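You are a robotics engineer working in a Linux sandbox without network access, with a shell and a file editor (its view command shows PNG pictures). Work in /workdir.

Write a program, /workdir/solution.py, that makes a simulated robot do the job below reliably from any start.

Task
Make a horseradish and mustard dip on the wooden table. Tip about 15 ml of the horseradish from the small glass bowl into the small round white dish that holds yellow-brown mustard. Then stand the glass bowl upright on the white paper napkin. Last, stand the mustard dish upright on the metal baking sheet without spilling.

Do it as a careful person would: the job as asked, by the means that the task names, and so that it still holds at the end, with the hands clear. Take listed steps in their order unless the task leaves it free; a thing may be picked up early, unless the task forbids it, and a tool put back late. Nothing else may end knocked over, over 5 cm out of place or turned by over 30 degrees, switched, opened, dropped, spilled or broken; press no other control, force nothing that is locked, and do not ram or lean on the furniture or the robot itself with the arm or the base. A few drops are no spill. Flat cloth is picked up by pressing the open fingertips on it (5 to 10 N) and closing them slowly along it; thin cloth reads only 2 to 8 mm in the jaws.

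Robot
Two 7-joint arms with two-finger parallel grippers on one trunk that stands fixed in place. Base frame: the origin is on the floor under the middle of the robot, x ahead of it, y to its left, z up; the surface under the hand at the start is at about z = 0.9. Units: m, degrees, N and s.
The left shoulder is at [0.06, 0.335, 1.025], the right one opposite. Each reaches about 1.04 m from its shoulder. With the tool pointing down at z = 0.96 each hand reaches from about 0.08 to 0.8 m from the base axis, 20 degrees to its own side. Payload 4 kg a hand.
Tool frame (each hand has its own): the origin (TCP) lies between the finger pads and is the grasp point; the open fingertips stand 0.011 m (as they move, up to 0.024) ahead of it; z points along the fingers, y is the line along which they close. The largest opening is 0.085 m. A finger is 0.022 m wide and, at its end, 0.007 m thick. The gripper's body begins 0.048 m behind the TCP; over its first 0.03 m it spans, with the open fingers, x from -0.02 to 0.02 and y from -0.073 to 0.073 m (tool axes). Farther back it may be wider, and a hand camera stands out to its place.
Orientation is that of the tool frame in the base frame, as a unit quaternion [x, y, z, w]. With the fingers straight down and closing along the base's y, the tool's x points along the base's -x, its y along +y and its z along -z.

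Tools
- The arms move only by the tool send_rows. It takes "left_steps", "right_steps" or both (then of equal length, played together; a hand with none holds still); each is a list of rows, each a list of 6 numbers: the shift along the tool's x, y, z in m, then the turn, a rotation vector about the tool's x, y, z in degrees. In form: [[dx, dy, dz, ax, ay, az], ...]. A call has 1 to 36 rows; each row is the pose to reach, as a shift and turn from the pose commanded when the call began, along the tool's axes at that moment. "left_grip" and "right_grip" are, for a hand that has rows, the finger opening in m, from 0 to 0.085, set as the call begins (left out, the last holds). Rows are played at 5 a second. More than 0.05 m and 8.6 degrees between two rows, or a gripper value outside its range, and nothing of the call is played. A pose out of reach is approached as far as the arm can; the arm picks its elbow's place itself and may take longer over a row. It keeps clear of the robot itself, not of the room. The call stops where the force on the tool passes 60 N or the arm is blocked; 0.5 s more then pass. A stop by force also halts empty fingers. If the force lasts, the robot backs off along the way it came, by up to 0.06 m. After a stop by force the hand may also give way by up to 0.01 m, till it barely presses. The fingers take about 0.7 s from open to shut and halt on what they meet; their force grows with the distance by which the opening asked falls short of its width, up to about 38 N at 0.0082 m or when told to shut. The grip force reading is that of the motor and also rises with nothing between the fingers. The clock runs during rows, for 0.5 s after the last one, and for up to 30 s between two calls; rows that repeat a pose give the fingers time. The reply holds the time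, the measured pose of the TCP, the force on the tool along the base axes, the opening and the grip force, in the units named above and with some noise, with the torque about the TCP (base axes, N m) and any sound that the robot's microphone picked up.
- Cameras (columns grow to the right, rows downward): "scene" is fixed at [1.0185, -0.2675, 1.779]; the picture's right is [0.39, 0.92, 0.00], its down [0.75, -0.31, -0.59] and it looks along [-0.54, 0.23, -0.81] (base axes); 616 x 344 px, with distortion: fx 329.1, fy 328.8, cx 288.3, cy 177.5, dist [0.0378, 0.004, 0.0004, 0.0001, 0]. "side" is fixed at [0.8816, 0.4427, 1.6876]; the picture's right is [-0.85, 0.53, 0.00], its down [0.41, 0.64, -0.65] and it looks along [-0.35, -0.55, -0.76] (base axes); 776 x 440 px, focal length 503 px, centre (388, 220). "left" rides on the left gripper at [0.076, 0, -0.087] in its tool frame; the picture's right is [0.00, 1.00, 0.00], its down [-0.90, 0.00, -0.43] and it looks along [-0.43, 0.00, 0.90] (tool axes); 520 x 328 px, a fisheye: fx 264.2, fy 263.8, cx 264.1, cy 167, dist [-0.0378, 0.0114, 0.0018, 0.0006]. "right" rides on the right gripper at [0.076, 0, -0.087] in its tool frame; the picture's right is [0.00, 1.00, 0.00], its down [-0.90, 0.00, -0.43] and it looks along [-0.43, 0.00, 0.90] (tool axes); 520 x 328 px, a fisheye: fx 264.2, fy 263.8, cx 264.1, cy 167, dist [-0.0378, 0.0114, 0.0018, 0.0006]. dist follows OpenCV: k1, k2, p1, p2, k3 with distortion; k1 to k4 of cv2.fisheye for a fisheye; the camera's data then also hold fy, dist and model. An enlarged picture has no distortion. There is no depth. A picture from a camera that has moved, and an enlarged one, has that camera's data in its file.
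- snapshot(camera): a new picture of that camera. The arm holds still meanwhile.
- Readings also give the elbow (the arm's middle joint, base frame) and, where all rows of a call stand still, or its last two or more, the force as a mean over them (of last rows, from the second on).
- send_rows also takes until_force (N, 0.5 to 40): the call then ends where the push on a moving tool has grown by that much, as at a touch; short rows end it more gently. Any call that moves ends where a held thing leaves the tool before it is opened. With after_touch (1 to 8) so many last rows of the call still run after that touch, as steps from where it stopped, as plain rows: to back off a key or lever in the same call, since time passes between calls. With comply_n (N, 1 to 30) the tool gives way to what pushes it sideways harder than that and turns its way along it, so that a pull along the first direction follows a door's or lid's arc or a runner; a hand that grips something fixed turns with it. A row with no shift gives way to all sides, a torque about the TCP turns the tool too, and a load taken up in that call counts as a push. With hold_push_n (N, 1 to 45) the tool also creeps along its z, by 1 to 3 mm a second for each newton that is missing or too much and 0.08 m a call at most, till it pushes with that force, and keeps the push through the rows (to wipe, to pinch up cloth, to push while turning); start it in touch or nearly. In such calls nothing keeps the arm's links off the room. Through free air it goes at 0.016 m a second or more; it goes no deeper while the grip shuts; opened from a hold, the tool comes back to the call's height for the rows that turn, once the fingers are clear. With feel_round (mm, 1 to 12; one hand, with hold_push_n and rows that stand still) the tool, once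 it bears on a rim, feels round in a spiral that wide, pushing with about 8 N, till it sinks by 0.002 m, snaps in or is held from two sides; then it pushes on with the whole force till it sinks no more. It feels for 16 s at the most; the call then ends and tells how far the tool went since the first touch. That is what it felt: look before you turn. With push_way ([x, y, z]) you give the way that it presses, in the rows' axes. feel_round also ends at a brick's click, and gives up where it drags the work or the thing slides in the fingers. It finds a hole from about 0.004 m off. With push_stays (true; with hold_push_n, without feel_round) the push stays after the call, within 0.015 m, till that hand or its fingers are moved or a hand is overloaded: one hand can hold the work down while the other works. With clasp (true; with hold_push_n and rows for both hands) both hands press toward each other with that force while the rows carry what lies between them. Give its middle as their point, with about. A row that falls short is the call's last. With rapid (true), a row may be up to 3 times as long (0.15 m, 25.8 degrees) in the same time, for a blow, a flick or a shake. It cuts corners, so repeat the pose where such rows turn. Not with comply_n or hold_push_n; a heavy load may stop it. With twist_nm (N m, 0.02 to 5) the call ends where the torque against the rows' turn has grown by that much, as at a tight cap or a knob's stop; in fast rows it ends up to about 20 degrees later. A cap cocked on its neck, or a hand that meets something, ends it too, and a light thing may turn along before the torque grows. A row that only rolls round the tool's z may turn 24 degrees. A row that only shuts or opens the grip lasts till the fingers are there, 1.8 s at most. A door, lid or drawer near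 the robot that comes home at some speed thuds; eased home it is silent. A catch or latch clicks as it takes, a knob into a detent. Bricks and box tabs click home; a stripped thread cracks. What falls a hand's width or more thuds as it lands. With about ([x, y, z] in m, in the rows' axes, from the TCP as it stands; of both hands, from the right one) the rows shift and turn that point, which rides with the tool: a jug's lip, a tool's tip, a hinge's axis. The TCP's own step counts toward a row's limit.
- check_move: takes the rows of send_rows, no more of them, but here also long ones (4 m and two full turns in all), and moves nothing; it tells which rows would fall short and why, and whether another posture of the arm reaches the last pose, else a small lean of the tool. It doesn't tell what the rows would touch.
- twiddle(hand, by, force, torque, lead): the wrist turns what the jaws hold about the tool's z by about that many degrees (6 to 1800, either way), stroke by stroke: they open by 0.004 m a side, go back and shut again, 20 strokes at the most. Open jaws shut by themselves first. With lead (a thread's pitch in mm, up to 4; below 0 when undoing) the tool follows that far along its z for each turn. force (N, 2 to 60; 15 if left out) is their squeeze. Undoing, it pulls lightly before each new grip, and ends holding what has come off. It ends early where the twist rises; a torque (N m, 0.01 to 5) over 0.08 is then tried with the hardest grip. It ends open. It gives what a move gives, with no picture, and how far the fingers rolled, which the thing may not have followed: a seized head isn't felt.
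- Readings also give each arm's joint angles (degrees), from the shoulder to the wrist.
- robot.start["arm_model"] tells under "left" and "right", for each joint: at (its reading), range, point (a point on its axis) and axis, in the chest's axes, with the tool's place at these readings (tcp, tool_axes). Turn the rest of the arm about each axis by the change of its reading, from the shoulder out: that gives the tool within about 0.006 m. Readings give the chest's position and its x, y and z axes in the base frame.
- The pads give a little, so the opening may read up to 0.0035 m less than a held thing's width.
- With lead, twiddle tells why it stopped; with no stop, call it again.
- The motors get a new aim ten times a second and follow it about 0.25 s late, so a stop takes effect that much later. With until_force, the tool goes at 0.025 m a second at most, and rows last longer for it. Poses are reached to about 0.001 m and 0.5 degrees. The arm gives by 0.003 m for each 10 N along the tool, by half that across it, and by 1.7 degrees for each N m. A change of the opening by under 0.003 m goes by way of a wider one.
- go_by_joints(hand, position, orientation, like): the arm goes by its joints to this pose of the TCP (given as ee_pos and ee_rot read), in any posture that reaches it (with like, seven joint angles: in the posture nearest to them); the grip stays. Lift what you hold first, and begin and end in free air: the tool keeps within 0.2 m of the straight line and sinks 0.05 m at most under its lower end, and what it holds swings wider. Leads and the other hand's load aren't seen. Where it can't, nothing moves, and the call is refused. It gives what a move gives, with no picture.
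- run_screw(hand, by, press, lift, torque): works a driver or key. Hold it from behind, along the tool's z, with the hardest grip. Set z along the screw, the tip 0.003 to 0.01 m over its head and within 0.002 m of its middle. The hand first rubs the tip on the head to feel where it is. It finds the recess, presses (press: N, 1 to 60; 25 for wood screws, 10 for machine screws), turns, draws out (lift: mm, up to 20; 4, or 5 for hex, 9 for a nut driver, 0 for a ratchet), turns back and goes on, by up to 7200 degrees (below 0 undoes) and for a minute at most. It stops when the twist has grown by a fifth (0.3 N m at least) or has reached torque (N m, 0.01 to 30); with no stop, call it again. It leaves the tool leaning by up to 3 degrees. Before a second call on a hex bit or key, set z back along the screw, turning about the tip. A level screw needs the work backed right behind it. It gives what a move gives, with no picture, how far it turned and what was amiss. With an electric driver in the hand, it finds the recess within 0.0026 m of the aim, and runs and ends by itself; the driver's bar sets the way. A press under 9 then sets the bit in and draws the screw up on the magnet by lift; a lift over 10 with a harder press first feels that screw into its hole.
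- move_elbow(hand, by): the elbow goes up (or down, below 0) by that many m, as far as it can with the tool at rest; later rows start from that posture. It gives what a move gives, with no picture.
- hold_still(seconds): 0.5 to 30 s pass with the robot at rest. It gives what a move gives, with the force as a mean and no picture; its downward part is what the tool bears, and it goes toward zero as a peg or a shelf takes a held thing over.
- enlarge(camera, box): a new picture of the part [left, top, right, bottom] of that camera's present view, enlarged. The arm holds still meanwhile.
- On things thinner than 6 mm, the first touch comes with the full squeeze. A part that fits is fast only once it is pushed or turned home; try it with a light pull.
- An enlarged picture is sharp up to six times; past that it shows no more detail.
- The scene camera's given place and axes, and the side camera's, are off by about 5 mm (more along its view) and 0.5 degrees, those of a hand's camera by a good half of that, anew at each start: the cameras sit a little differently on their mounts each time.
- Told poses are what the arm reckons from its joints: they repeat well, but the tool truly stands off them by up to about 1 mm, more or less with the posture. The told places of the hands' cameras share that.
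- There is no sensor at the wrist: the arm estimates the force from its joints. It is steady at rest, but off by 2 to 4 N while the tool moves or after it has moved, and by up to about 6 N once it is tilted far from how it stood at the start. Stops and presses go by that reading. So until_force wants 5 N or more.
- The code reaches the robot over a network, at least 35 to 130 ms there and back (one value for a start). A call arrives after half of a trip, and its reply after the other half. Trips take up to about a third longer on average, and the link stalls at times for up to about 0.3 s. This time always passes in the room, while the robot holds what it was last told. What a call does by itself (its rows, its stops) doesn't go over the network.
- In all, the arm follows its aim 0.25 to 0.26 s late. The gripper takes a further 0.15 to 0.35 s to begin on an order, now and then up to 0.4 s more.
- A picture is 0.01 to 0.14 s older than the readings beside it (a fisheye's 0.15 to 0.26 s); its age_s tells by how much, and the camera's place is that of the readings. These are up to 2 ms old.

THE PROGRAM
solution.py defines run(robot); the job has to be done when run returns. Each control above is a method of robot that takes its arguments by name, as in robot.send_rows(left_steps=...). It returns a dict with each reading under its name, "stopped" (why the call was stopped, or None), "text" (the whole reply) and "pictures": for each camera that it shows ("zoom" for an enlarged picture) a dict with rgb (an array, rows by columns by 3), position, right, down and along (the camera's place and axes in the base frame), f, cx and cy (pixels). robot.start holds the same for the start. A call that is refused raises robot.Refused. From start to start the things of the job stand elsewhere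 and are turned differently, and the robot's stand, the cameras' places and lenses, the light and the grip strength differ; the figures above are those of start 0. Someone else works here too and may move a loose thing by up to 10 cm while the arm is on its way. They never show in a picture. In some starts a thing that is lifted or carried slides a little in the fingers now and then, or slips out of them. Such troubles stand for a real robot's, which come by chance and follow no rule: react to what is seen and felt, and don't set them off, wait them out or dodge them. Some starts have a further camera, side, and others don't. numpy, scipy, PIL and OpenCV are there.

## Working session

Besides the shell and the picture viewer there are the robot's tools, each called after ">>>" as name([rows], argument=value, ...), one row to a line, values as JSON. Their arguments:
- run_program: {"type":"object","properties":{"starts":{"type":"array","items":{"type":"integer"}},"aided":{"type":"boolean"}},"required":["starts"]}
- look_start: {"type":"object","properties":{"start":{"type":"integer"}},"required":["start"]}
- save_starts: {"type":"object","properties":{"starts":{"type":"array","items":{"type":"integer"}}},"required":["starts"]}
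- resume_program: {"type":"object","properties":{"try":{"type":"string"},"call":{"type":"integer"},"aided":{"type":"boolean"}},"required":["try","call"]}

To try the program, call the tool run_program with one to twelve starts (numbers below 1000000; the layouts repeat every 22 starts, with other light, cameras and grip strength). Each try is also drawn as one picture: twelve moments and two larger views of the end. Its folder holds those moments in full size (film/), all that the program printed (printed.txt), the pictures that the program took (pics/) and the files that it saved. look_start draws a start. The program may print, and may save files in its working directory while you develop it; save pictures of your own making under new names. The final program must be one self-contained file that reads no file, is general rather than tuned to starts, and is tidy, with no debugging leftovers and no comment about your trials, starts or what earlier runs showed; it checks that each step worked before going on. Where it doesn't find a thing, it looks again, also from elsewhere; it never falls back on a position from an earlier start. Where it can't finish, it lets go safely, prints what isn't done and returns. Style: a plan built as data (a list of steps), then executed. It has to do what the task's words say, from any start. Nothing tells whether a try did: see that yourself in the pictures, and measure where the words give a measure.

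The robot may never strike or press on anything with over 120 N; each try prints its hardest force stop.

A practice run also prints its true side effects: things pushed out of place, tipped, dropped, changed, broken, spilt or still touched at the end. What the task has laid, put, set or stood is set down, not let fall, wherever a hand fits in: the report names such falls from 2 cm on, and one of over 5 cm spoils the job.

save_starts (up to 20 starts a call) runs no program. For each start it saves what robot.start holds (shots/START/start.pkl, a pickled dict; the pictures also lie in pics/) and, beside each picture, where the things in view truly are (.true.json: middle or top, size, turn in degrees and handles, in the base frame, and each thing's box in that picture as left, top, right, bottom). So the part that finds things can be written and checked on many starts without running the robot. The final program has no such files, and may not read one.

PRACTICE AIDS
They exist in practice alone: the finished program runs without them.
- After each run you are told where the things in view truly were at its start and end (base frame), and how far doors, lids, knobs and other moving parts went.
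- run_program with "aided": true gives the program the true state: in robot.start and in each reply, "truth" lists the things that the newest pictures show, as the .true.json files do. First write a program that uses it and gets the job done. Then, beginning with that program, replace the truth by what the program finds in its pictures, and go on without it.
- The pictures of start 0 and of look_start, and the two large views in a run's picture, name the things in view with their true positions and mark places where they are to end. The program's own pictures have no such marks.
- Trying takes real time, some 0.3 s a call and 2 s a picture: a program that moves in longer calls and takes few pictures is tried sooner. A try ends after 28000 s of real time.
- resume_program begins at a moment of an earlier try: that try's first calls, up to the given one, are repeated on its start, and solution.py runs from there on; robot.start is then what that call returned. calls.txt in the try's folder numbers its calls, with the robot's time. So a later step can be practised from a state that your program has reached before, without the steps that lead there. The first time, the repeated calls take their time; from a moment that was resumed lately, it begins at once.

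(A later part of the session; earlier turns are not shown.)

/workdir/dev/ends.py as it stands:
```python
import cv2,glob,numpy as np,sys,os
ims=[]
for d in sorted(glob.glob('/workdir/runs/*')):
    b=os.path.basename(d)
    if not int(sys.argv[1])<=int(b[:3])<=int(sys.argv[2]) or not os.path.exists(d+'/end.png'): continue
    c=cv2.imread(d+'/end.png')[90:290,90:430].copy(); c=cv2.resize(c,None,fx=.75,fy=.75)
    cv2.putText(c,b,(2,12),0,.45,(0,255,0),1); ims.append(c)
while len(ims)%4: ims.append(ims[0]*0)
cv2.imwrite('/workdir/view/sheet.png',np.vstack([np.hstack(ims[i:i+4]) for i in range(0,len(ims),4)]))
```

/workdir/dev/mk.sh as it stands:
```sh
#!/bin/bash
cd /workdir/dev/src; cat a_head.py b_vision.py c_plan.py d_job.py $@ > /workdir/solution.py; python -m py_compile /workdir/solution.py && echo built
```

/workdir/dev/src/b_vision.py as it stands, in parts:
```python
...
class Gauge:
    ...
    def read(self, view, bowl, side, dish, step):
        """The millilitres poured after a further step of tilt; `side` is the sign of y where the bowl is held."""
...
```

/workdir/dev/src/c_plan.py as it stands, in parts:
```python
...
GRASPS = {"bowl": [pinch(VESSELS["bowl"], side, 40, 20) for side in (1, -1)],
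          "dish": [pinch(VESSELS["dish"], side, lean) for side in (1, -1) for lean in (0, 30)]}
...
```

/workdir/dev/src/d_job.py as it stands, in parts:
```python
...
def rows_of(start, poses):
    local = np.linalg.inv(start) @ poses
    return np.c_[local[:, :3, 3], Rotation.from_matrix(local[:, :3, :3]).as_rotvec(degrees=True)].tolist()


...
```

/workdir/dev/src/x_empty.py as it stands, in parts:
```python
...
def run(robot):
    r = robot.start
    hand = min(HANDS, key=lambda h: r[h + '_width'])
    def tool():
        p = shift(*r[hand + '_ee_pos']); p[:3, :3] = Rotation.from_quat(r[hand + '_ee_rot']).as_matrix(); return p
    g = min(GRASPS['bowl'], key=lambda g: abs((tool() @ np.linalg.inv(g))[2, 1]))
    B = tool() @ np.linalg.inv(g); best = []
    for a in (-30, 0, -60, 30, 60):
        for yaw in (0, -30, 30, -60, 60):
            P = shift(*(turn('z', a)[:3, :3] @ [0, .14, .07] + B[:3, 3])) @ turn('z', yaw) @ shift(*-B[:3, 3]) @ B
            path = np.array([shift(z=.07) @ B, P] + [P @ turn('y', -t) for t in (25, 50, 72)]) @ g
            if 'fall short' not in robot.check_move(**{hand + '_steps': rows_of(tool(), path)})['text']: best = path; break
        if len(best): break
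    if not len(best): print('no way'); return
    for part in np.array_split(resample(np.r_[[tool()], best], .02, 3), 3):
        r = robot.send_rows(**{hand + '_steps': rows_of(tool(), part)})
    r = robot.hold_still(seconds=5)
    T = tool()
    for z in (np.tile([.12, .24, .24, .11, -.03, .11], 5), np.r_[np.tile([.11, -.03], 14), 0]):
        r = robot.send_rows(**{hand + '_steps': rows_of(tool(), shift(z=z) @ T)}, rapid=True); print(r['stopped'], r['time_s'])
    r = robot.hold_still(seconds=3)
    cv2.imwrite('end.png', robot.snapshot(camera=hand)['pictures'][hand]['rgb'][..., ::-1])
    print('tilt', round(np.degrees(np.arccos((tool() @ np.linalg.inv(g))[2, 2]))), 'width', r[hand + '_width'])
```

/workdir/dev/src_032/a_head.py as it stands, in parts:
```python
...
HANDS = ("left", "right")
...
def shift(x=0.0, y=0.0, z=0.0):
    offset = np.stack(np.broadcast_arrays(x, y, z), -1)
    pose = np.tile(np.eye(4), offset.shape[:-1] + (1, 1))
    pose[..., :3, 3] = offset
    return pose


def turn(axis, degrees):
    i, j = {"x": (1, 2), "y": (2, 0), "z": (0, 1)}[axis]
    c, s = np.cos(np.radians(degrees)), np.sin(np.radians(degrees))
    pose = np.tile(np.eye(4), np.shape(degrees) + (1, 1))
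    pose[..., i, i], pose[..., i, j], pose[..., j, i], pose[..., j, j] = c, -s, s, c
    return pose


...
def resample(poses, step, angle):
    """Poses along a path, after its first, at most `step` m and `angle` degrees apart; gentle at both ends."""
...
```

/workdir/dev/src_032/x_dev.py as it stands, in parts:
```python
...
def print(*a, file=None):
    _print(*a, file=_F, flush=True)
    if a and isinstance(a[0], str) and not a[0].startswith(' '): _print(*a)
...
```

>>> resume_program(try="033_start210", call=65)

```text
start 210: the program crashed; ended at 125 s after 24 calls; force stops 0; side effects: horseradish bowl tipped; spilled 29 ml or g; horseradish bowl is still touched; something was spilt; picture: runs/058_start210/film.png
truly, at the start (base frame, m): small glass bowl middle [0.577, -0.1, 0.923], turned 168.0 degrees; mustard dish middle [0.764, -0.013, 0.915], turned 172.0 degrees; paper napkin middle [0.708, 0.168, 0.901], its own corners [[0.619, 0.2, 0.9], [0.7, 0.074, 0.9], [0.7, 0.074, 0.901], [0.619, 0.2, 0.901]], 54% lying open; baking sheet top [0.605, -0.332, 0.904], turned 1.0 degrees; baking sheet middle [0.605, -0.332, 0.909], turned 1.0 degrees; teaspoon middle [0.612, -0.367, 0.911], turned -89.0 degrees; spoon middle [0.717, -0.283, 0.953], turned -88.0 degrees
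truly, at the end (base frame, m): small glass bowl middle [0.728, 0.139, 1.006], turned -18.0 degrees; mustard dish middle [0.764, -0.013, 0.915], turned 172.0 degrees; paper napkin middle [0.708, 0.168, 0.901], its own corners [[0.619, 0.2, 0.9], [0.7, 0.074, 0.9], [0.7, 0.074, 0.901], [0.619, 0.2, 0.901]], 54% lying open; baking sheet top [0.606, -0.332, 0.904], turned 1.0 degrees; rectangular dish middle [0.773, 0.452, 0.934], turned -90.0 degrees; tongs middle [0.455, 0.805, 0.915], turned -90.0 degrees; whisk middle [0.53, 0.8, 0.927], turned -90.0 degrees; spoon middle [0.721, -0.281, 0.955], turned -88.0 degrees; small ramekin middle [0.695, 0.675, 0.923], turned -90.0 degrees
stopped in row 8 (right hand): the arm was blocked; the commanded pose is now the measured one 125.1
Traceback (most recent call last):
  File "solution.py", line 1180, in run
    r = robot.send_rows(**{hand + '_steps': rows_of(tool(), shift(z=z) @ T)}, rapid=True); print(r['stopped'], r['time_s'])
Refused: row 1 steps farther than a row can; nothing moved
```

>>> resume_program(try="033_start210", call=23)

```text
start 210: the program crashed; ended at 90 s after 24 calls; force stops 0; side effects: horseradish bowl tipped; spilled 41 ml or g; horseradish bowl is still touched; something was spilt; picture: runs/059_start210/film.png
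truly, at the start (base frame, m): small glass bowl middle [0.577, -0.1, 0.923], turned 168.0 degrees; mustard dish middle [0.764, -0.013, 0.915], turned 172.0 degrees; paper napkin middle [0.708, 0.168, 0.901], its own corners [[0.619, 0.2, 0.9], [0.7, 0.074, 0.9], [0.7, 0.074, 0.901], [0.619, 0.2, 0.901]], 54% lying open; baking sheet top [0.605, -0.332, 0.904], turned 1.0 degrees; baking sheet middle [0.605, -0.332, 0.909], turned 1.0 degrees; teaspoon middle [0.612, -0.367, 0.911], turned -89.0 degrees; spoon middle [0.717, -0.283, 0.953], turned -88.0 degrees
truly, at the end (base frame, m): small glass bowl middle [0.732, 0.145, 0.997], turned -16.0 degrees; mustard dish middle [0.764, -0.013, 0.915], turned 172.0 degrees; paper napkin middle [0.708, 0.168, 0.901], its own corners [[0.619, 0.2, 0.9], [0.7, 0.074, 0.9], [0.7, 0.074, 0.901], [0.619, 0.2, 0.901]], 54% lying open; baking sheet top [0.606, -0.332, 0.904], turned 1.0 degrees; rectangular dish middle [0.773, 0.452, 0.934], turned -90.0 degrees; tongs middle [0.455, 0.805, 0.915], turned -90.0 degrees; whisk middle [0.53, 0.8, 0.927], turned -90.0 degrees; spoon middle [0.721, -0.281, 0.955], turned -88.0 degrees; small ramekin middle [0.695, 0.675, 0.923], turned -90.0 degrees
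stopped in row 8 (right hand): the arm was blocked; the commanded pose is now the measured one 89.4
Traceback (most recent call last):
  File "solution.py", line 1180, in run
    r = robot.send_rows(**{hand + '_steps': rows_of(tool(), shift(z=z) @ T)}, rapid=True); print(r['stopped'], r['time_s'])
Refused: row 1 steps farther than a row can; nothing moved
```

```bash
cd /workdir; python dev/ends.py 56 59
```

```text
(no output)
```

View /workdir/view/sheet.png

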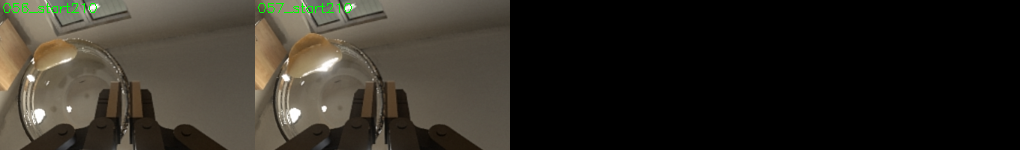

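```bash
cd /workdir; python - <<'E'
p='dev/src/x_empty.py'; s=open(p).read()
a=s.index("    for z in (np.tile"); b=s.index("    r = robot.hold_still(seconds=3)")
s=s[:a]+"""    for k in range(6):
        r = robot.send_rows(**{hand + '_steps': rows_of(tool(), resample(np.array([tool(), shift(z=.26) @ T]), .04, 6))})
        r = robot.send_rows(**{hand + '_steps': rows_of(tool(), shift(z=[.125, -.015, .125, .2]) @ T)}, rapid=True)
        if r['stopped']: print('blocked', end=' ')
    r = robot.send_rows(**{hand + '_steps': rows_of(tool(), resample(np.array([tool(), T]), .04, 6))})
"""+s[b:]
open(p,'w').write(s)
E
dev/mk.sh x_empty.py
```

```text
built
```

>>> resume_program(try="033_start210", call=65)

```text
start 210: the program crashed; ended at 133 s after 28 calls; force stops 0; side effects: horseradish bowl tipped; spilled 28 ml or g; horseradish bowl is still touched; something was spilt; picture: runs/060_start210/film.png
truly, at the start (base frame, m): small glass bowl middle [0.577, -0.1, 0.923], turned 168.0 degrees; mustard dish middle [0.764, -0.013, 0.915], turned 172.0 degrees; paper napkin middle [0.708, 0.168, 0.901], its own corners [[0.619, 0.2, 0.9], [0.7, 0.074, 0.9], [0.7, 0.074, 0.901], [0.619, 0.2, 0.901]], 54% lying open; baking sheet top [0.605, -0.332, 0.904], turned 1.0 degrees; baking sheet middle [0.605, -0.332, 0.909], turned 1.0 degrees; teaspoon middle [0.612, -0.367, 0.911], turned -89.0 degrees; spoon middle [0.717, -0.283, 0.953], turned -88.0 degrees
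truly, at the end (base frame, m): small glass bowl middle [0.654, 0.119, 1.406], turned -15.0 degrees; mustard dish middle [0.764, -0.013, 0.915], turned 172.0 degrees; paper napkin middle [0.708, 0.168, 0.901], its own corners [[0.619, 0.2, 0.9], [0.7, 0.074, 0.9], [0.7, 0.074, 0.901], [0.619, 0.2, 0.901]], 54% lying open; baking sheet top [0.606, -0.332, 0.904], turned 1.0 degrees; tongs middle [0.455, 0.805, 0.915], turned -90.0 degrees; whisk middle [0.53, 0.8, 0.927], turned -90.0 degrees; small ramekin middle [0.695, 0.675, 0.923], turned -90.0 degrees
blocked Traceback (most recent call last):
  File "<frozen runpy>", line 203, in _run_module_as_main
  File "<frozen runpy>", line 88, in _run_code
  File "solution.py", line 1181, in run
    r = robot.send_rows(**{hand + '_steps': rows_of(tool(), shift(z=[.125, -.015, .125, .2]) @ T)}, rapid=True)
           ~~~~~~~~~~~~^^
Refused: row 1 steps farther than a row can; nothing moved
```

>>> resume_program(try="033_start210", call=23)

```text
start 210: the program crashed; ended at 96 s after 28 calls; force stops 1, the hardest at 60 N; side effects: horseradish bowl tipped; spilled 41 ml or g; horseradish bowl is still touched; something was spilt; picture: runs/061_start210/film.png
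truly, at the start (base frame, m): small glass bowl middle [0.577, -0.1, 0.923], turned 168.0 degrees; mustard dish middle [0.764, -0.013, 0.915], turned 172.0 degrees; paper napkin middle [0.708, 0.168, 0.901], its own corners [[0.619, 0.2, 0.9], [0.7, 0.074, 0.9], [0.7, 0.074, 0.901], [0.619, 0.2, 0.901]], 54% lying open; baking sheet top [0.605, -0.332, 0.904], turned 1.0 degrees; baking sheet middle [0.605, -0.332, 0.909], turned 1.0 degrees; teaspoon middle [0.612, -0.367, 0.911], turned -89.0 degrees; spoon middle [0.717, -0.283, 0.953], turned -88.0 degrees
truly, at the end (base frame, m): small glass bowl middle [0.735, 0.158, 0.977], turned -13.0 degrees; mustard dish middle [0.764, -0.013, 0.915], turned 172.0 degrees; paper napkin middle [0.708, 0.168, 0.901], its own corners [[0.619, 0.2, 0.9], [0.7, 0.074, 0.9], [0.7, 0.074, 0.901], [0.619, 0.2, 0.901]], 54% lying open; baking sheet top [0.606, -0.332, 0.904], turned 1.0 degrees; rectangular dish middle [0.773, 0.452, 0.934], turned -90.0 degrees; tongs middle [0.455, 0.805, 0.915], turned -90.0 degrees; whisk middle [0.53, 0.8, 0.927], turned -90.0 degrees; spoon middle [0.721, -0.281, 0.955], turned -88.0 degrees
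blocked blocked Traceback (most recent call last):
  File "<frozen runpy>", line 203, in _run_module_as_main
  File "<frozen runpy>", line 88, in _run_code
  File "solution.py", line 1181, in run
    r = robot.send_rows(**{hand + '_steps': rows_of(tool(), shift(z=[.125, -.015, .125, .2]) @ T)}, rapid=True)
           ~~~~~~~~~~~~^^
Refused: row 1 steps farther than a row can; nothing moved
```

```bash
cd /workdir; python dev/ends.py 60 61
```

```text
Traceback (most recent call last):
  File "/workdir/dev/ends.py", line 9, in <module>
    cv2.imwrite('/workdir/view/sheet.png',np.vstack([np.hstack(ims[i:i+4]) for i in range(0,len(ims),4)]))
                                          ~~~~~~~~~^^^^^^^^^^^^^^^^^^^^^^^^^^^^^^^^^^^^^^^^^^^^^^^^^^^^^^
ValueError: need at least one array to concatenate
```

View /workdir/view/sheet.png

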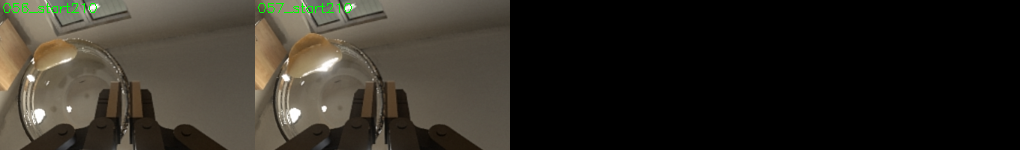

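```bash
cd /workdir; cat > dev/src/x_empty.py <<'E'

# empties the held bowl beside the dish by one quick turn-over
def run(robot):
    r = robot.start
    hand = min(HANDS, key=lambda h: r[h + '_width'])
    def tool():
        p = shift(*r[hand + '_ee_pos']); p[:3, :3] = Rotation.from_quat(r[hand + '_ee_rot']).as_matrix(); return p
    g = min(GRASPS['bowl'], key=lambda g: abs((tool() @ np.linalg.inv(g))[2, 1]))
    B = tool() @ np.linalg.inv(g); best = []
    for last in (96, 84, 72):
      for a in (-30, 0, -60, 30, 60):
        for yaw in (0, -30, 30, -60, 60):
            P = shift(*(turn('z', a)[:3, :3] @ [0, .14, .16] + B[:3, 3])) @ turn('z', yaw) @ shift(*-B[:3, 3]) @ B
            path = np.array([shift(z=.07) @ B, P] + [P @ turn('y', -t) for t in (25, 50, last)]) @ g
            if 'fall short' not in robot.check_move(**{hand + '_steps': rows_of(tool(), path)})['text']: best = path; break
        if len(best): break
      if len(best): break
    if not len(best): print('no way'); return
    r = robot.send_rows(**{hand + '_steps': rows_of(tool(), resample(np.r_[[tool()], best[:2]], .02, 4))})
    r = robot.send_rows(**{hand + '_steps': rows_of(tool(), resample(np.r_[[tool()], best[2:]], .04, 8))})
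    r = robot.hold_still(seconds=10)
    cv2.imwrite('end.png', robot.snapshot(camera=hand)['pictures'][hand]['rgb'][..., ::-1])
    print('tilt', round(np.degrees(np.arccos((tool() @ np.linalg.inv(g))[2, 2]))), 'width', r[hand + '_width'])
E
dev/mk.sh x_empty.py
```

```text
built
```

>>> resume_program(try="033_start210", call=65)

```text
start 210: the program ran to its end; ended at 126 s after 25 calls; force stops 0; side effects: horseradish bowl tipped; spilled 30 ml or g; horseradish bowl is still touched; something was spilt; picture: runs/062_start210/film.png
truly, at the start (base frame, m): small glass bowl middle [0.577, -0.1, 0.923], turned 168.0 degrees; mustard dish middle [0.764, -0.013, 0.915], turned 172.0 degrees; paper napkin middle [0.708, 0.168, 0.901], its own corners [[0.619, 0.2, 0.9], [0.7, 0.074, 0.9], [0.7, 0.074, 0.901], [0.619, 0.2, 0.901]], 54% lying open; baking sheet top [0.605, -0.332, 0.904], turned 1.0 degrees; baking sheet middle [0.605, -0.332, 0.909], turned 1.0 degrees; teaspoon middle [0.612, -0.367, 0.911], turned -89.0 degrees; spoon middle [0.717, -0.283, 0.953], turned -88.0 degrees
truly, at the end (base frame, m): small glass bowl middle [0.664, 0.071, 1.171], turned -49.0 degrees; mustard dish middle [0.764, -0.013, 0.915], turned 172.0 degrees; paper napkin middle [0.708, 0.168, 0.901], its own corners [[0.619, 0.2, 0.9], [0.7, 0.074, 0.9], [0.7, 0.074, 0.901], [0.619, 0.2, 0.901]], 54% lying open; baking sheet top [0.606, -0.332, 0.904], turned 1.0 degrees; tongs middle [0.455, 0.805, 0.915], turned -90.0 degrees; whisk middle [0.53, 0.8, 0.927], turned -90.0 degrees; spoon middle [0.721, -0.281, 0.955], turned -88.0 degrees; small ramekin middle [0.695, 0.675, 0.923], turned -90.0 degrees
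tilt 168 width 0.0062
```

>>> resume_program(try="033_start210", call=23)

```text
start 210: the program ran to its end; ended at 90 s after 25 calls; force stops 0; side effects: horseradish bowl tipped; spilled 27 ml or g; horseradish bowl is still touched; something was spilt; picture: runs/063_start210/film.png
truly, at the start (base frame, m): small glass bowl middle [0.577, -0.1, 0.923], turned 168.0 degrees; mustard dish middle [0.764, -0.013, 0.915], turned 172.0 degrees; paper napkin middle [0.708, 0.168, 0.901], its own corners [[0.619, 0.2, 0.9], [0.7, 0.074, 0.9], [0.7, 0.074, 0.901], [0.619, 0.2, 0.901]], 54% lying open; baking sheet top [0.605, -0.332, 0.904], turned 1.0 degrees; baking sheet middle [0.605, -0.332, 0.909], turned 1.0 degrees; teaspoon middle [0.612, -0.367, 0.911], turned -89.0 degrees; spoon middle [0.717, -0.283, 0.953], turned -88.0 degrees
truly, at the end (base frame, m): small glass bowl middle [0.669, 0.075, 1.17], turned -48.0 degrees; mustard dish middle [0.764, -0.013, 0.915], turned 172.0 degrees; paper napkin middle [0.708, 0.168, 0.901], its own corners [[0.619, 0.2, 0.9], [0.7, 0.074, 0.9], [0.7, 0.074, 0.901], [0.619, 0.2, 0.901]], 54% lying open; baking sheet top [0.606, -0.332, 0.904], turned 1.0 degrees; tongs middle [0.455, 0.805, 0.915], turned -90.0 degrees; whisk middle [0.53, 0.8, 0.927], turned -90.0 degrees; spoon middle [0.721, -0.281, 0.955], turned -88.0 degrees; small ramekin middle [0.695, 0.675, 0.923], turned -90.0 degrees
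tilt 168 width 0.0062
```

```bash
cd /workdir; python dev/ends.py 62 63
```

```text
(no output)
```

View /workdir/view/sheet.png

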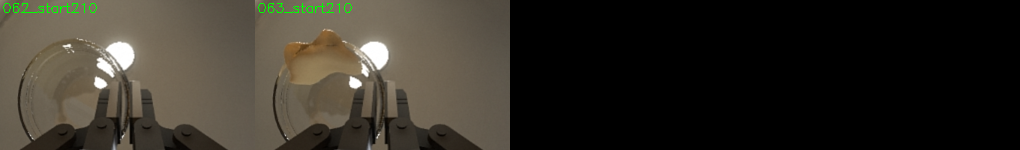

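>>> resume_program(try="033_start207", call=68)

```text
start 207: the program ran to its end; ended at 111 s after 75 calls; force stops 0; side effects: horseradish bowl tipped; horseradish bowl is still touched; picture: runs/064_start207/film.png
truly, at the start (base frame, m): small glass bowl middle [0.533, 0.273, 0.923], turned 81.0 degrees; mustard dish middle [0.629, 0.053, 0.915], turned 11.0 degrees; paper napkin middle [0.708, 0.218, 0.901], its own corners [[0.619, 0.25, 0.9], [0.7, 0.124, 0.9], [0.7, 0.124, 0.901], [0.619, 0.25, 0.901]], 54% lying open; baking sheet top [0.52, -0.177, 0.904], turned 1.0 degrees; baking sheet middle [0.52, -0.177, 0.909], turned 1.0 degrees; teaspoon middle [0.526, -0.212, 0.911], turned -89.0 degrees; spoon middle [0.628, -0.127, 0.953], turned -88.0 degrees
truly, at the end (base frame, m): small glass bowl middle [0.658, 0.03, 0.981], turned 85.0 degrees; mustard dish middle [0.629, 0.053, 0.915], turned 11.0 degrees; paper napkin middle [0.708, 0.218, 0.901], its own corners [[0.619, 0.25, 0.9], [0.7, 0.124, 0.9], [0.7, 0.124, 0.901], [0.619, 0.25, 0.901]], 54% lying open; baking sheet top [0.52, -0.177, 0.904], turned 1.0 degrees; spoon middle [0.632, -0.126, 0.955], turned -88.0 degrees; baking sheet middle [0.52, -0.177, 0.909], turned 1.0 degrees; mayonnaise ramekin middle [0.931, -0.067, 0.928], turned -90.0 degrees; teaspoon middle [0.526, -0.212, 0.911], turned -89.0 degrees; tongs middle [0.455, 0.855, 0.915], turned -90.0 degrees
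no way
```

>>> resume_program(try="033_start206", call=88)

```text
start 206: the program ran to its end; ended at 158 s after 5 calls; force stops 0; side effects: horseradish bowl tipped; spilled 30 ml or g; horseradish bowl is still touched; something was spilt; picture: runs/065_start206/film.png
truly, at the start (base frame, m): small glass bowl middle [0.462, -0.074, 0.923], turned -96.0 degrees; mustard dish middle [0.659, 0.063, 0.915], turned -29.0 degrees; paper napkin middle [0.708, 0.218, 0.901], its own corners [[0.619, 0.25, 0.9], [0.7, 0.124, 0.9], [0.7, 0.124, 0.901], [0.619, 0.25, 0.901]], 54% lying open; baking sheet top [0.605, -0.276, 0.904], turned 1.0 degrees; baking sheet middle [0.605, -0.276, 0.909], turned 1.0 degrees
truly, at the end (base frame, m): small glass bowl middle [0.748, 0.203, 1.167], turned 60.0 degrees; mustard dish middle [0.659, 0.063, 0.915], turned -28.0 degrees; paper napkin middle [0.708, 0.218, 0.901], its own corners [[0.619, 0.25, 0.9], [0.7, 0.124, 0.9], [0.7, 0.124, 0.901], [0.619, 0.25, 0.901]], 54% lying open; baking sheet top [0.606, -0.276, 0.904], turned 1.0 degrees; rectangular dish middle [0.773, 0.502, 0.934], turned -90.0 degrees; teaspoon middle [0.612, -0.311, 0.911], turned -89.0 degrees; baking sheet middle [0.606, -0.276, 0.909], turned 1.0 degrees; spoon middle [0.721, -0.225, 0.955], turned -88.0 degrees
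tilt 168 width 0.0061
```

>>> resume_program(try="033_start208", call=84)

```text
start 208: the program ran to its end; ended at 134 s after 5 calls; force stops 0; side effects: horseradish bowl tipped; spilled 31 ml or g; horseradish bowl is still touched; something was spilt; picture: runs/066_start208/film.png
truly, at the start (base frame, m): small glass bowl middle [0.528, 0.147, 0.923], turned -134.0 degrees; mustard dish middle [0.403, 0.072, 0.915], turned 173.0 degrees; paper napkin middle [0.708, 0.218, 0.901], its own corners [[0.619, 0.25, 0.9], [0.7, 0.124, 0.9], [0.7, 0.124, 0.901], [0.619, 0.25, 0.901]], 54% lying open; baking sheet top [0.531, -0.178, 0.904], turned 1.0 degrees; baking sheet middle [0.531, -0.178, 0.909], turned 1.0 degrees; teaspoon middle [0.537, -0.213, 0.911], turned -89.0 degrees; spoon middle [0.638, -0.129, 0.953], turned -88.0 degrees
truly, at the end (base frame, m): small glass bowl middle [0.467, 0.167, 1.169], turned 95.0 degrees; mustard dish middle [0.403, 0.072, 0.915], turned 173.0 degrees; paper napkin middle [0.708, 0.218, 0.901], its own corners [[0.619, 0.25, 0.9], [0.7, 0.124, 0.9], [0.7, 0.124, 0.901], [0.619, 0.25, 0.901]], 54% lying open; baking sheet top [0.532, -0.177, 0.904], turned 1.0 degrees; spoon middle [0.649, -0.126, 0.955], turned -88.0 degrees; teaspoon middle [0.539, -0.212, 0.911], turned -89.0 degrees; baking sheet middle [0.532, -0.177, 0.909], turned 1.0 degrees
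tilt 168 width 0.0065
```

>>> resume_program(try="033_start205", call=70)

```text
start 205: the program ran to its end; ended at 121 s after 7 calls; force stops 0; side effects: horseradish bowl tipped; spilled 28 ml or g; horseradish bowl is still touched; something was spilt; picture: runs/067_start205/film.png
truly, at the start (base frame, m): small glass bowl middle [0.425, 0.336, 0.923], turned -105.0 degrees; mustard dish middle [0.482, 0.005, 0.915], turned 12.0 degrees; paper napkin middle [0.658, 0.218, 0.901], its own corners [[0.569, 0.25, 0.9], [0.65, 0.124, 0.9], [0.65, 0.124, 0.901], [0.569, 0.25, 0.901]], 54% lying open; baking sheet top [0.555, -0.208, 0.904], turned 1.0 degrees; baking sheet middle [0.555, -0.208, 0.909], turned 1.0 degrees; teaspoon middle [0.562, -0.243, 0.911], turned -89.0 degrees; spoon middle [0.667, -0.159, 0.951], turned -88.0 degrees
truly, at the end (base frame, m): small glass bowl middle [0.569, 0.116, 1.169], turned -158.0 degrees; mustard dish middle [0.482, 0.005, 0.915], turned 12.0 degrees; paper napkin middle [0.658, 0.218, 0.901], its own corners [[0.569, 0.25, 0.9], [0.65, 0.124, 0.9], [0.65, 0.124, 0.901], [0.569, 0.25, 0.901]], 54% lying open; baking sheet top [0.556, -0.208, 0.904], turned 1.0 degrees; spoon middle [0.671, -0.157, 0.955], turned -88.0 degrees; tongs middle [0.405, 0.855, 0.915], turned -90.0 degrees; small ramekin middle [0.645, 0.725, 0.923], turned -90.0 degrees; baking sheet middle [0.556, -0.208, 0.909], turned 1.0 degrees; whisk middle [0.48, 0.85, 0.927], turned -90.0 degrees; rectangular dish middle [0.723, 0.502, 0.934], turned -90.0 degrees
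tilt 168 width 0.006
```

>>> resume_program(try="033_start201", call=88)

```text
start 201: the program ran to its end; ended at 133 s after 5 calls; force stops 0; side effects: horseradish bowl tipped; spilled 29 ml or g; horseradish bowl is still touched; something was spilt; picture: runs/068_start201/film.png
truly, at the start (base frame, m): small glass bowl middle [0.719, 0.056, 0.923], turned -123.0 degrees; mustard dish middle [0.424, 0.131, 0.915], turned 169.0 degrees; paper napkin middle [0.658, 0.268, 0.901], its own corners [[0.569, 0.3, 0.9], [0.65, 0.174, 0.9], [0.65, 0.174, 0.901], [0.569, 0.3, 0.901]], 54% lying open; baking sheet top [0.555, -0.318, 0.904], turned 1.0 degrees; baking sheet middle [0.555, -0.318, 0.909], turned 1.0 degrees; spoon middle [0.667, -0.269, 0.952], turned -88.0 degrees; teaspoon middle [0.562, -0.353, 0.911], turned -89.0 degrees
truly, at the end (base frame, m): small glass bowl middle [0.475, 0.224, 1.167], turned 21.0 degrees; mustard dish middle [0.424, 0.131, 0.915], turned 169.0 degrees; paper napkin middle [0.658, 0.268, 0.901], its own corners [[0.569, 0.3, 0.9], [0.65, 0.174, 0.9], [0.65, 0.174, 0.901], [0.569, 0.3, 0.901]], 54% lying open; baking sheet top [0.556, -0.318, 0.904], turned 1.0 degrees; teaspoon middle [0.562, -0.353, 0.911], turned -89.0 degrees; baking sheet middle [0.556, -0.318, 0.909], turned 1.0 degrees; rectangular dish middle [0.723, 0.553, 0.934], turned -90.0 degrees; spoon middle [0.671, -0.267, 0.955], turned -88.0 degrees
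tilt 159 width 0.0055
```

>>> resume_program(try="033_start202", call=90)

```text
start 202: the program ran to its end; ended at 131 s after 6 calls; force stops 0; side effects: horseradish bowl tipped; spilled 23 ml or g; horseradish bowl is still touched; something was spilt; picture: runs/069_start202/film.png
truly, at the start (base frame, m): small glass bowl middle [0.373, 0.072, 0.923], turned 94.0 degrees; mustard dish middle [0.715, 0.097, 0.915], turned -17.0 degrees; paper napkin middle [0.658, 0.268, 0.901], its own corners [[0.569, 0.3, 0.9], [0.65, 0.174, 0.9], [0.65, 0.174, 0.901], [0.569, 0.3, 0.901]], 54% lying open; baking sheet top [0.555, -0.163, 0.904], turned 1.0 degrees; baking sheet middle [0.555, -0.163, 0.909], turned 1.0 degrees; teaspoon middle [0.562, -0.198, 0.911], turned -89.0 degrees; spoon middle [0.667, -0.114, 0.952], turned -88.0 degrees
truly, at the end (base frame, m): small glass bowl middle [0.811, 0.233, 1.178], turned 160.0 degrees; mustard dish middle [0.715, 0.097, 0.915], turned -17.0 degrees; paper napkin middle [0.658, 0.268, 0.901], its own corners [[0.569, 0.3, 0.9], [0.65, 0.174, 0.9], [0.65, 0.174, 0.901], [0.569, 0.3, 0.901]], 54% lying open; baking sheet top [0.556, -0.163, 0.904], turned 1.0 degrees; rectangular dish middle [0.723, 0.552, 0.934], turned -90.0 degrees; zucchini stick middle [1.069, 0.36, 0.919], turned -110.0 degrees; zucchini stick middle [1.084, 0.403, 0.921], turned -106.0 degrees; mayonnaise ramekin middle [0.965, -0.052, 0.928], turned -90.0 degrees
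tilt 168 width 0.0056
```

>>> resume_program(try="033_start203", call=82)

```text
start 203: the program ran to its end; ended at 129 s after 5 calls; force stops 0; side effects: horseradish bowl tipped; spilled 29 ml or g; horseradish bowl is still touched; something was spilt; picture: runs/070_start203/film.png
truly, at the start (base frame, m): small glass bowl middle [0.453, 0.092, 0.923], turned 161.0 degrees; mustard dish middle [0.609, 0.086, 0.915], turned -68.0 degrees; paper napkin middle [0.658, 0.268, 0.901], its own corners [[0.569, 0.3, 0.9], [0.65, 0.174, 0.9], [0.65, 0.174, 0.901], [0.569, 0.3, 0.901]], 54% lying open; baking sheet top [0.555, -0.282, 0.904], turned 1.0 degrees; baking sheet middle [0.555, -0.282, 0.909], turned 1.0 degrees; teaspoon middle [0.562, -0.317, 0.911], turned -89.0 degrees; spoon middle [0.667, -0.233, 0.952], turned -88.0 degrees
truly, at the end (base frame, m): small glass bowl middle [0.69, 0.229, 1.18], turned 158.0 degrees; mustard dish middle [0.609, 0.086, 0.915], turned -68.0 degrees; paper napkin middle [0.658, 0.268, 0.901], its own corners [[0.569, 0.3, 0.9], [0.65, 0.174, 0.9], [0.65, 0.174, 0.901], [0.569, 0.3, 0.901]], 54% lying open; baking sheet top [0.556, -0.282, 0.904], turned 1.0 degrees; teaspoon middle [0.562, -0.317, 0.911], turned -89.0 degrees; baking sheet middle [0.556, -0.282, 0.909], turned 1.0 degrees; rectangular dish middle [0.723, 0.552, 0.934], turned -90.0 degrees
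tilt 168 width 0.0046
```

>>> resume_program(try="033_start204", call=82)

```text
start 204: the program ran to its end; ended at 125 s after 5 calls; force stops 0; side effects: horseradish bowl tipped; spilled 31 ml or g; horseradish bowl is still touched; something was spilt; picture: runs/071_start204/film.png
truly, at the start (base frame, m): small glass bowl middle [0.336, -0.013, 0.923], turned -50.0 degrees; mustard dish middle [0.442, 0.181, 0.915], turned 115.0 degrees; paper napkin middle [0.608, 0.218, 0.901], its own corners [[0.519, 0.25, 0.9], [0.6, 0.124, 0.9], [0.6, 0.124, 0.901], [0.519, 0.25, 0.901]], 54% lying open; baking sheet top [0.505, -0.292, 0.904], turned 1.0 degrees; baking sheet middle [0.505, -0.292, 0.909], turned 1.0 degrees; spoon middle [0.617, -0.244, 0.951], turned -88.0 degrees; teaspoon middle [0.512, -0.327, 0.911], turned -89.0 degrees
truly, at the end (base frame, m): small glass bowl middle [0.524, 0.321, 1.17], turned -32.0 degrees; mustard dish middle [0.442, 0.181, 0.915], turned 115.0 degrees; paper napkin middle [0.608, 0.218, 0.901], its own corners [[0.519, 0.25, 0.9], [0.6, 0.124, 0.9], [0.6, 0.124, 0.901], [0.519, 0.25, 0.901]], 54% lying open; baking sheet top [0.506, -0.292, 0.904], turned 1.0 degrees; rectangular dish middle [0.673, 0.502, 0.934], turned -90.0 degrees; teaspoon middle [0.512, -0.327, 0.911], turned -89.0 degrees; baking sheet middle [0.506, -0.292, 0.909], turned 1.0 degrees; spoon middle [0.621, -0.241, 0.955], turned -88.0 degrees
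tilt 168 width 0.0059
```

>>> resume_program(try="033_start209", call=88)

```text
start 209: the program ran to its end; ended at 137 s after 5 calls; force stops 0; side effects: horseradish bowl tipped; spilled 27 ml or g; horseradish bowl is still touched; something was spilt; picture: runs/072_start209/film.png
truly, at the start (base frame, m): small glass bowl middle [0.524, 0.427, 0.923], turned -147.0 degrees; mustard dish middle [0.552, 0.27, 0.915], turned 106.0 degrees; paper napkin middle [0.708, 0.218, 0.901], its own corners [[0.619, 0.25, 0.9], [0.7, 0.124, 0.9], [0.7, 0.124, 0.901], [0.619, 0.25, 0.901]], 54% lying open; baking sheet top [0.54, -0.178, 0.904], turned 1.0 degrees; baking sheet middle [0.54, -0.178, 0.909], turned 1.0 degrees; spoon middle [0.648, -0.131, 0.949], turned -88.0 degrees; teaspoon middle [0.547, -0.213, 0.911], turned -89.0 degrees; rectangular dish middle [0.773, 0.502, 0.934], turned -90.0 degrees
truly, at the end (base frame, m): small glass bowl middle [0.626, 0.412, 1.165], turned 162.0 degrees; mustard dish middle [0.552, 0.27, 0.915], turned 106.0 degrees; paper napkin middle [0.708, 0.218, 0.901], its own corners [[0.619, 0.25, 0.9], [0.7, 0.124, 0.9], [0.7, 0.124, 0.901], [0.619, 0.25, 0.901]], 54% lying open; baking sheet top [0.542, -0.177, 0.904], turned 1.0 degrees; rectangular dish middle [0.773, 0.502, 0.934], turned -90.0 degrees; fork middle [0.74, 0.645, 0.911], turned -4.0 degrees; small ramekin middle [0.695, 0.725, 0.923], turned -90.0 degrees; teaspoon middle [0.549, -0.212, 0.911], turned -89.0 degrees; glass pie dish middle [0.98, 0.562, 0.922], turned -90.0 degrees
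tilt 168 width 0.0061
```

```bash
cd /workdir; python dev/ends.py 62 99
```

```text
(no output)
```

View /workdir/view/sheet.png

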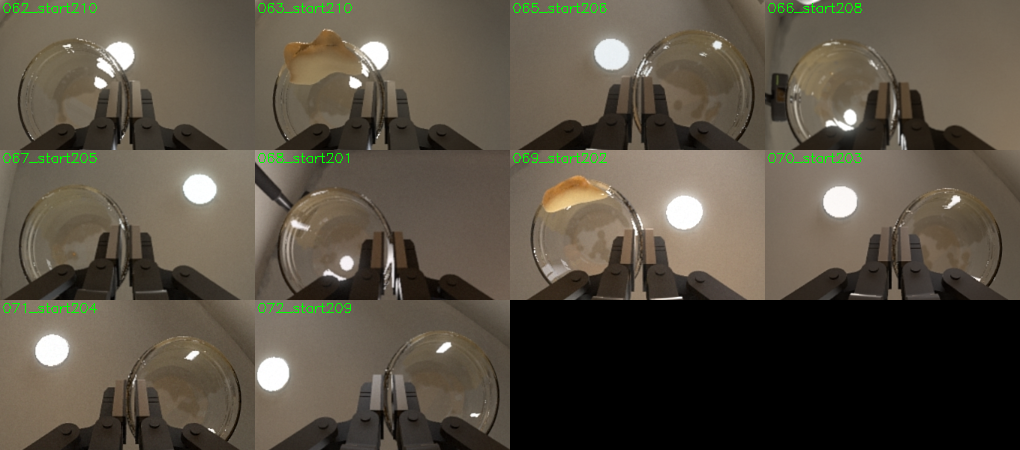

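```bash
cd /workdir; dev/mk.sh; cmp solution.py dev/clean_033.py && echo same
```

```text
built
same
```

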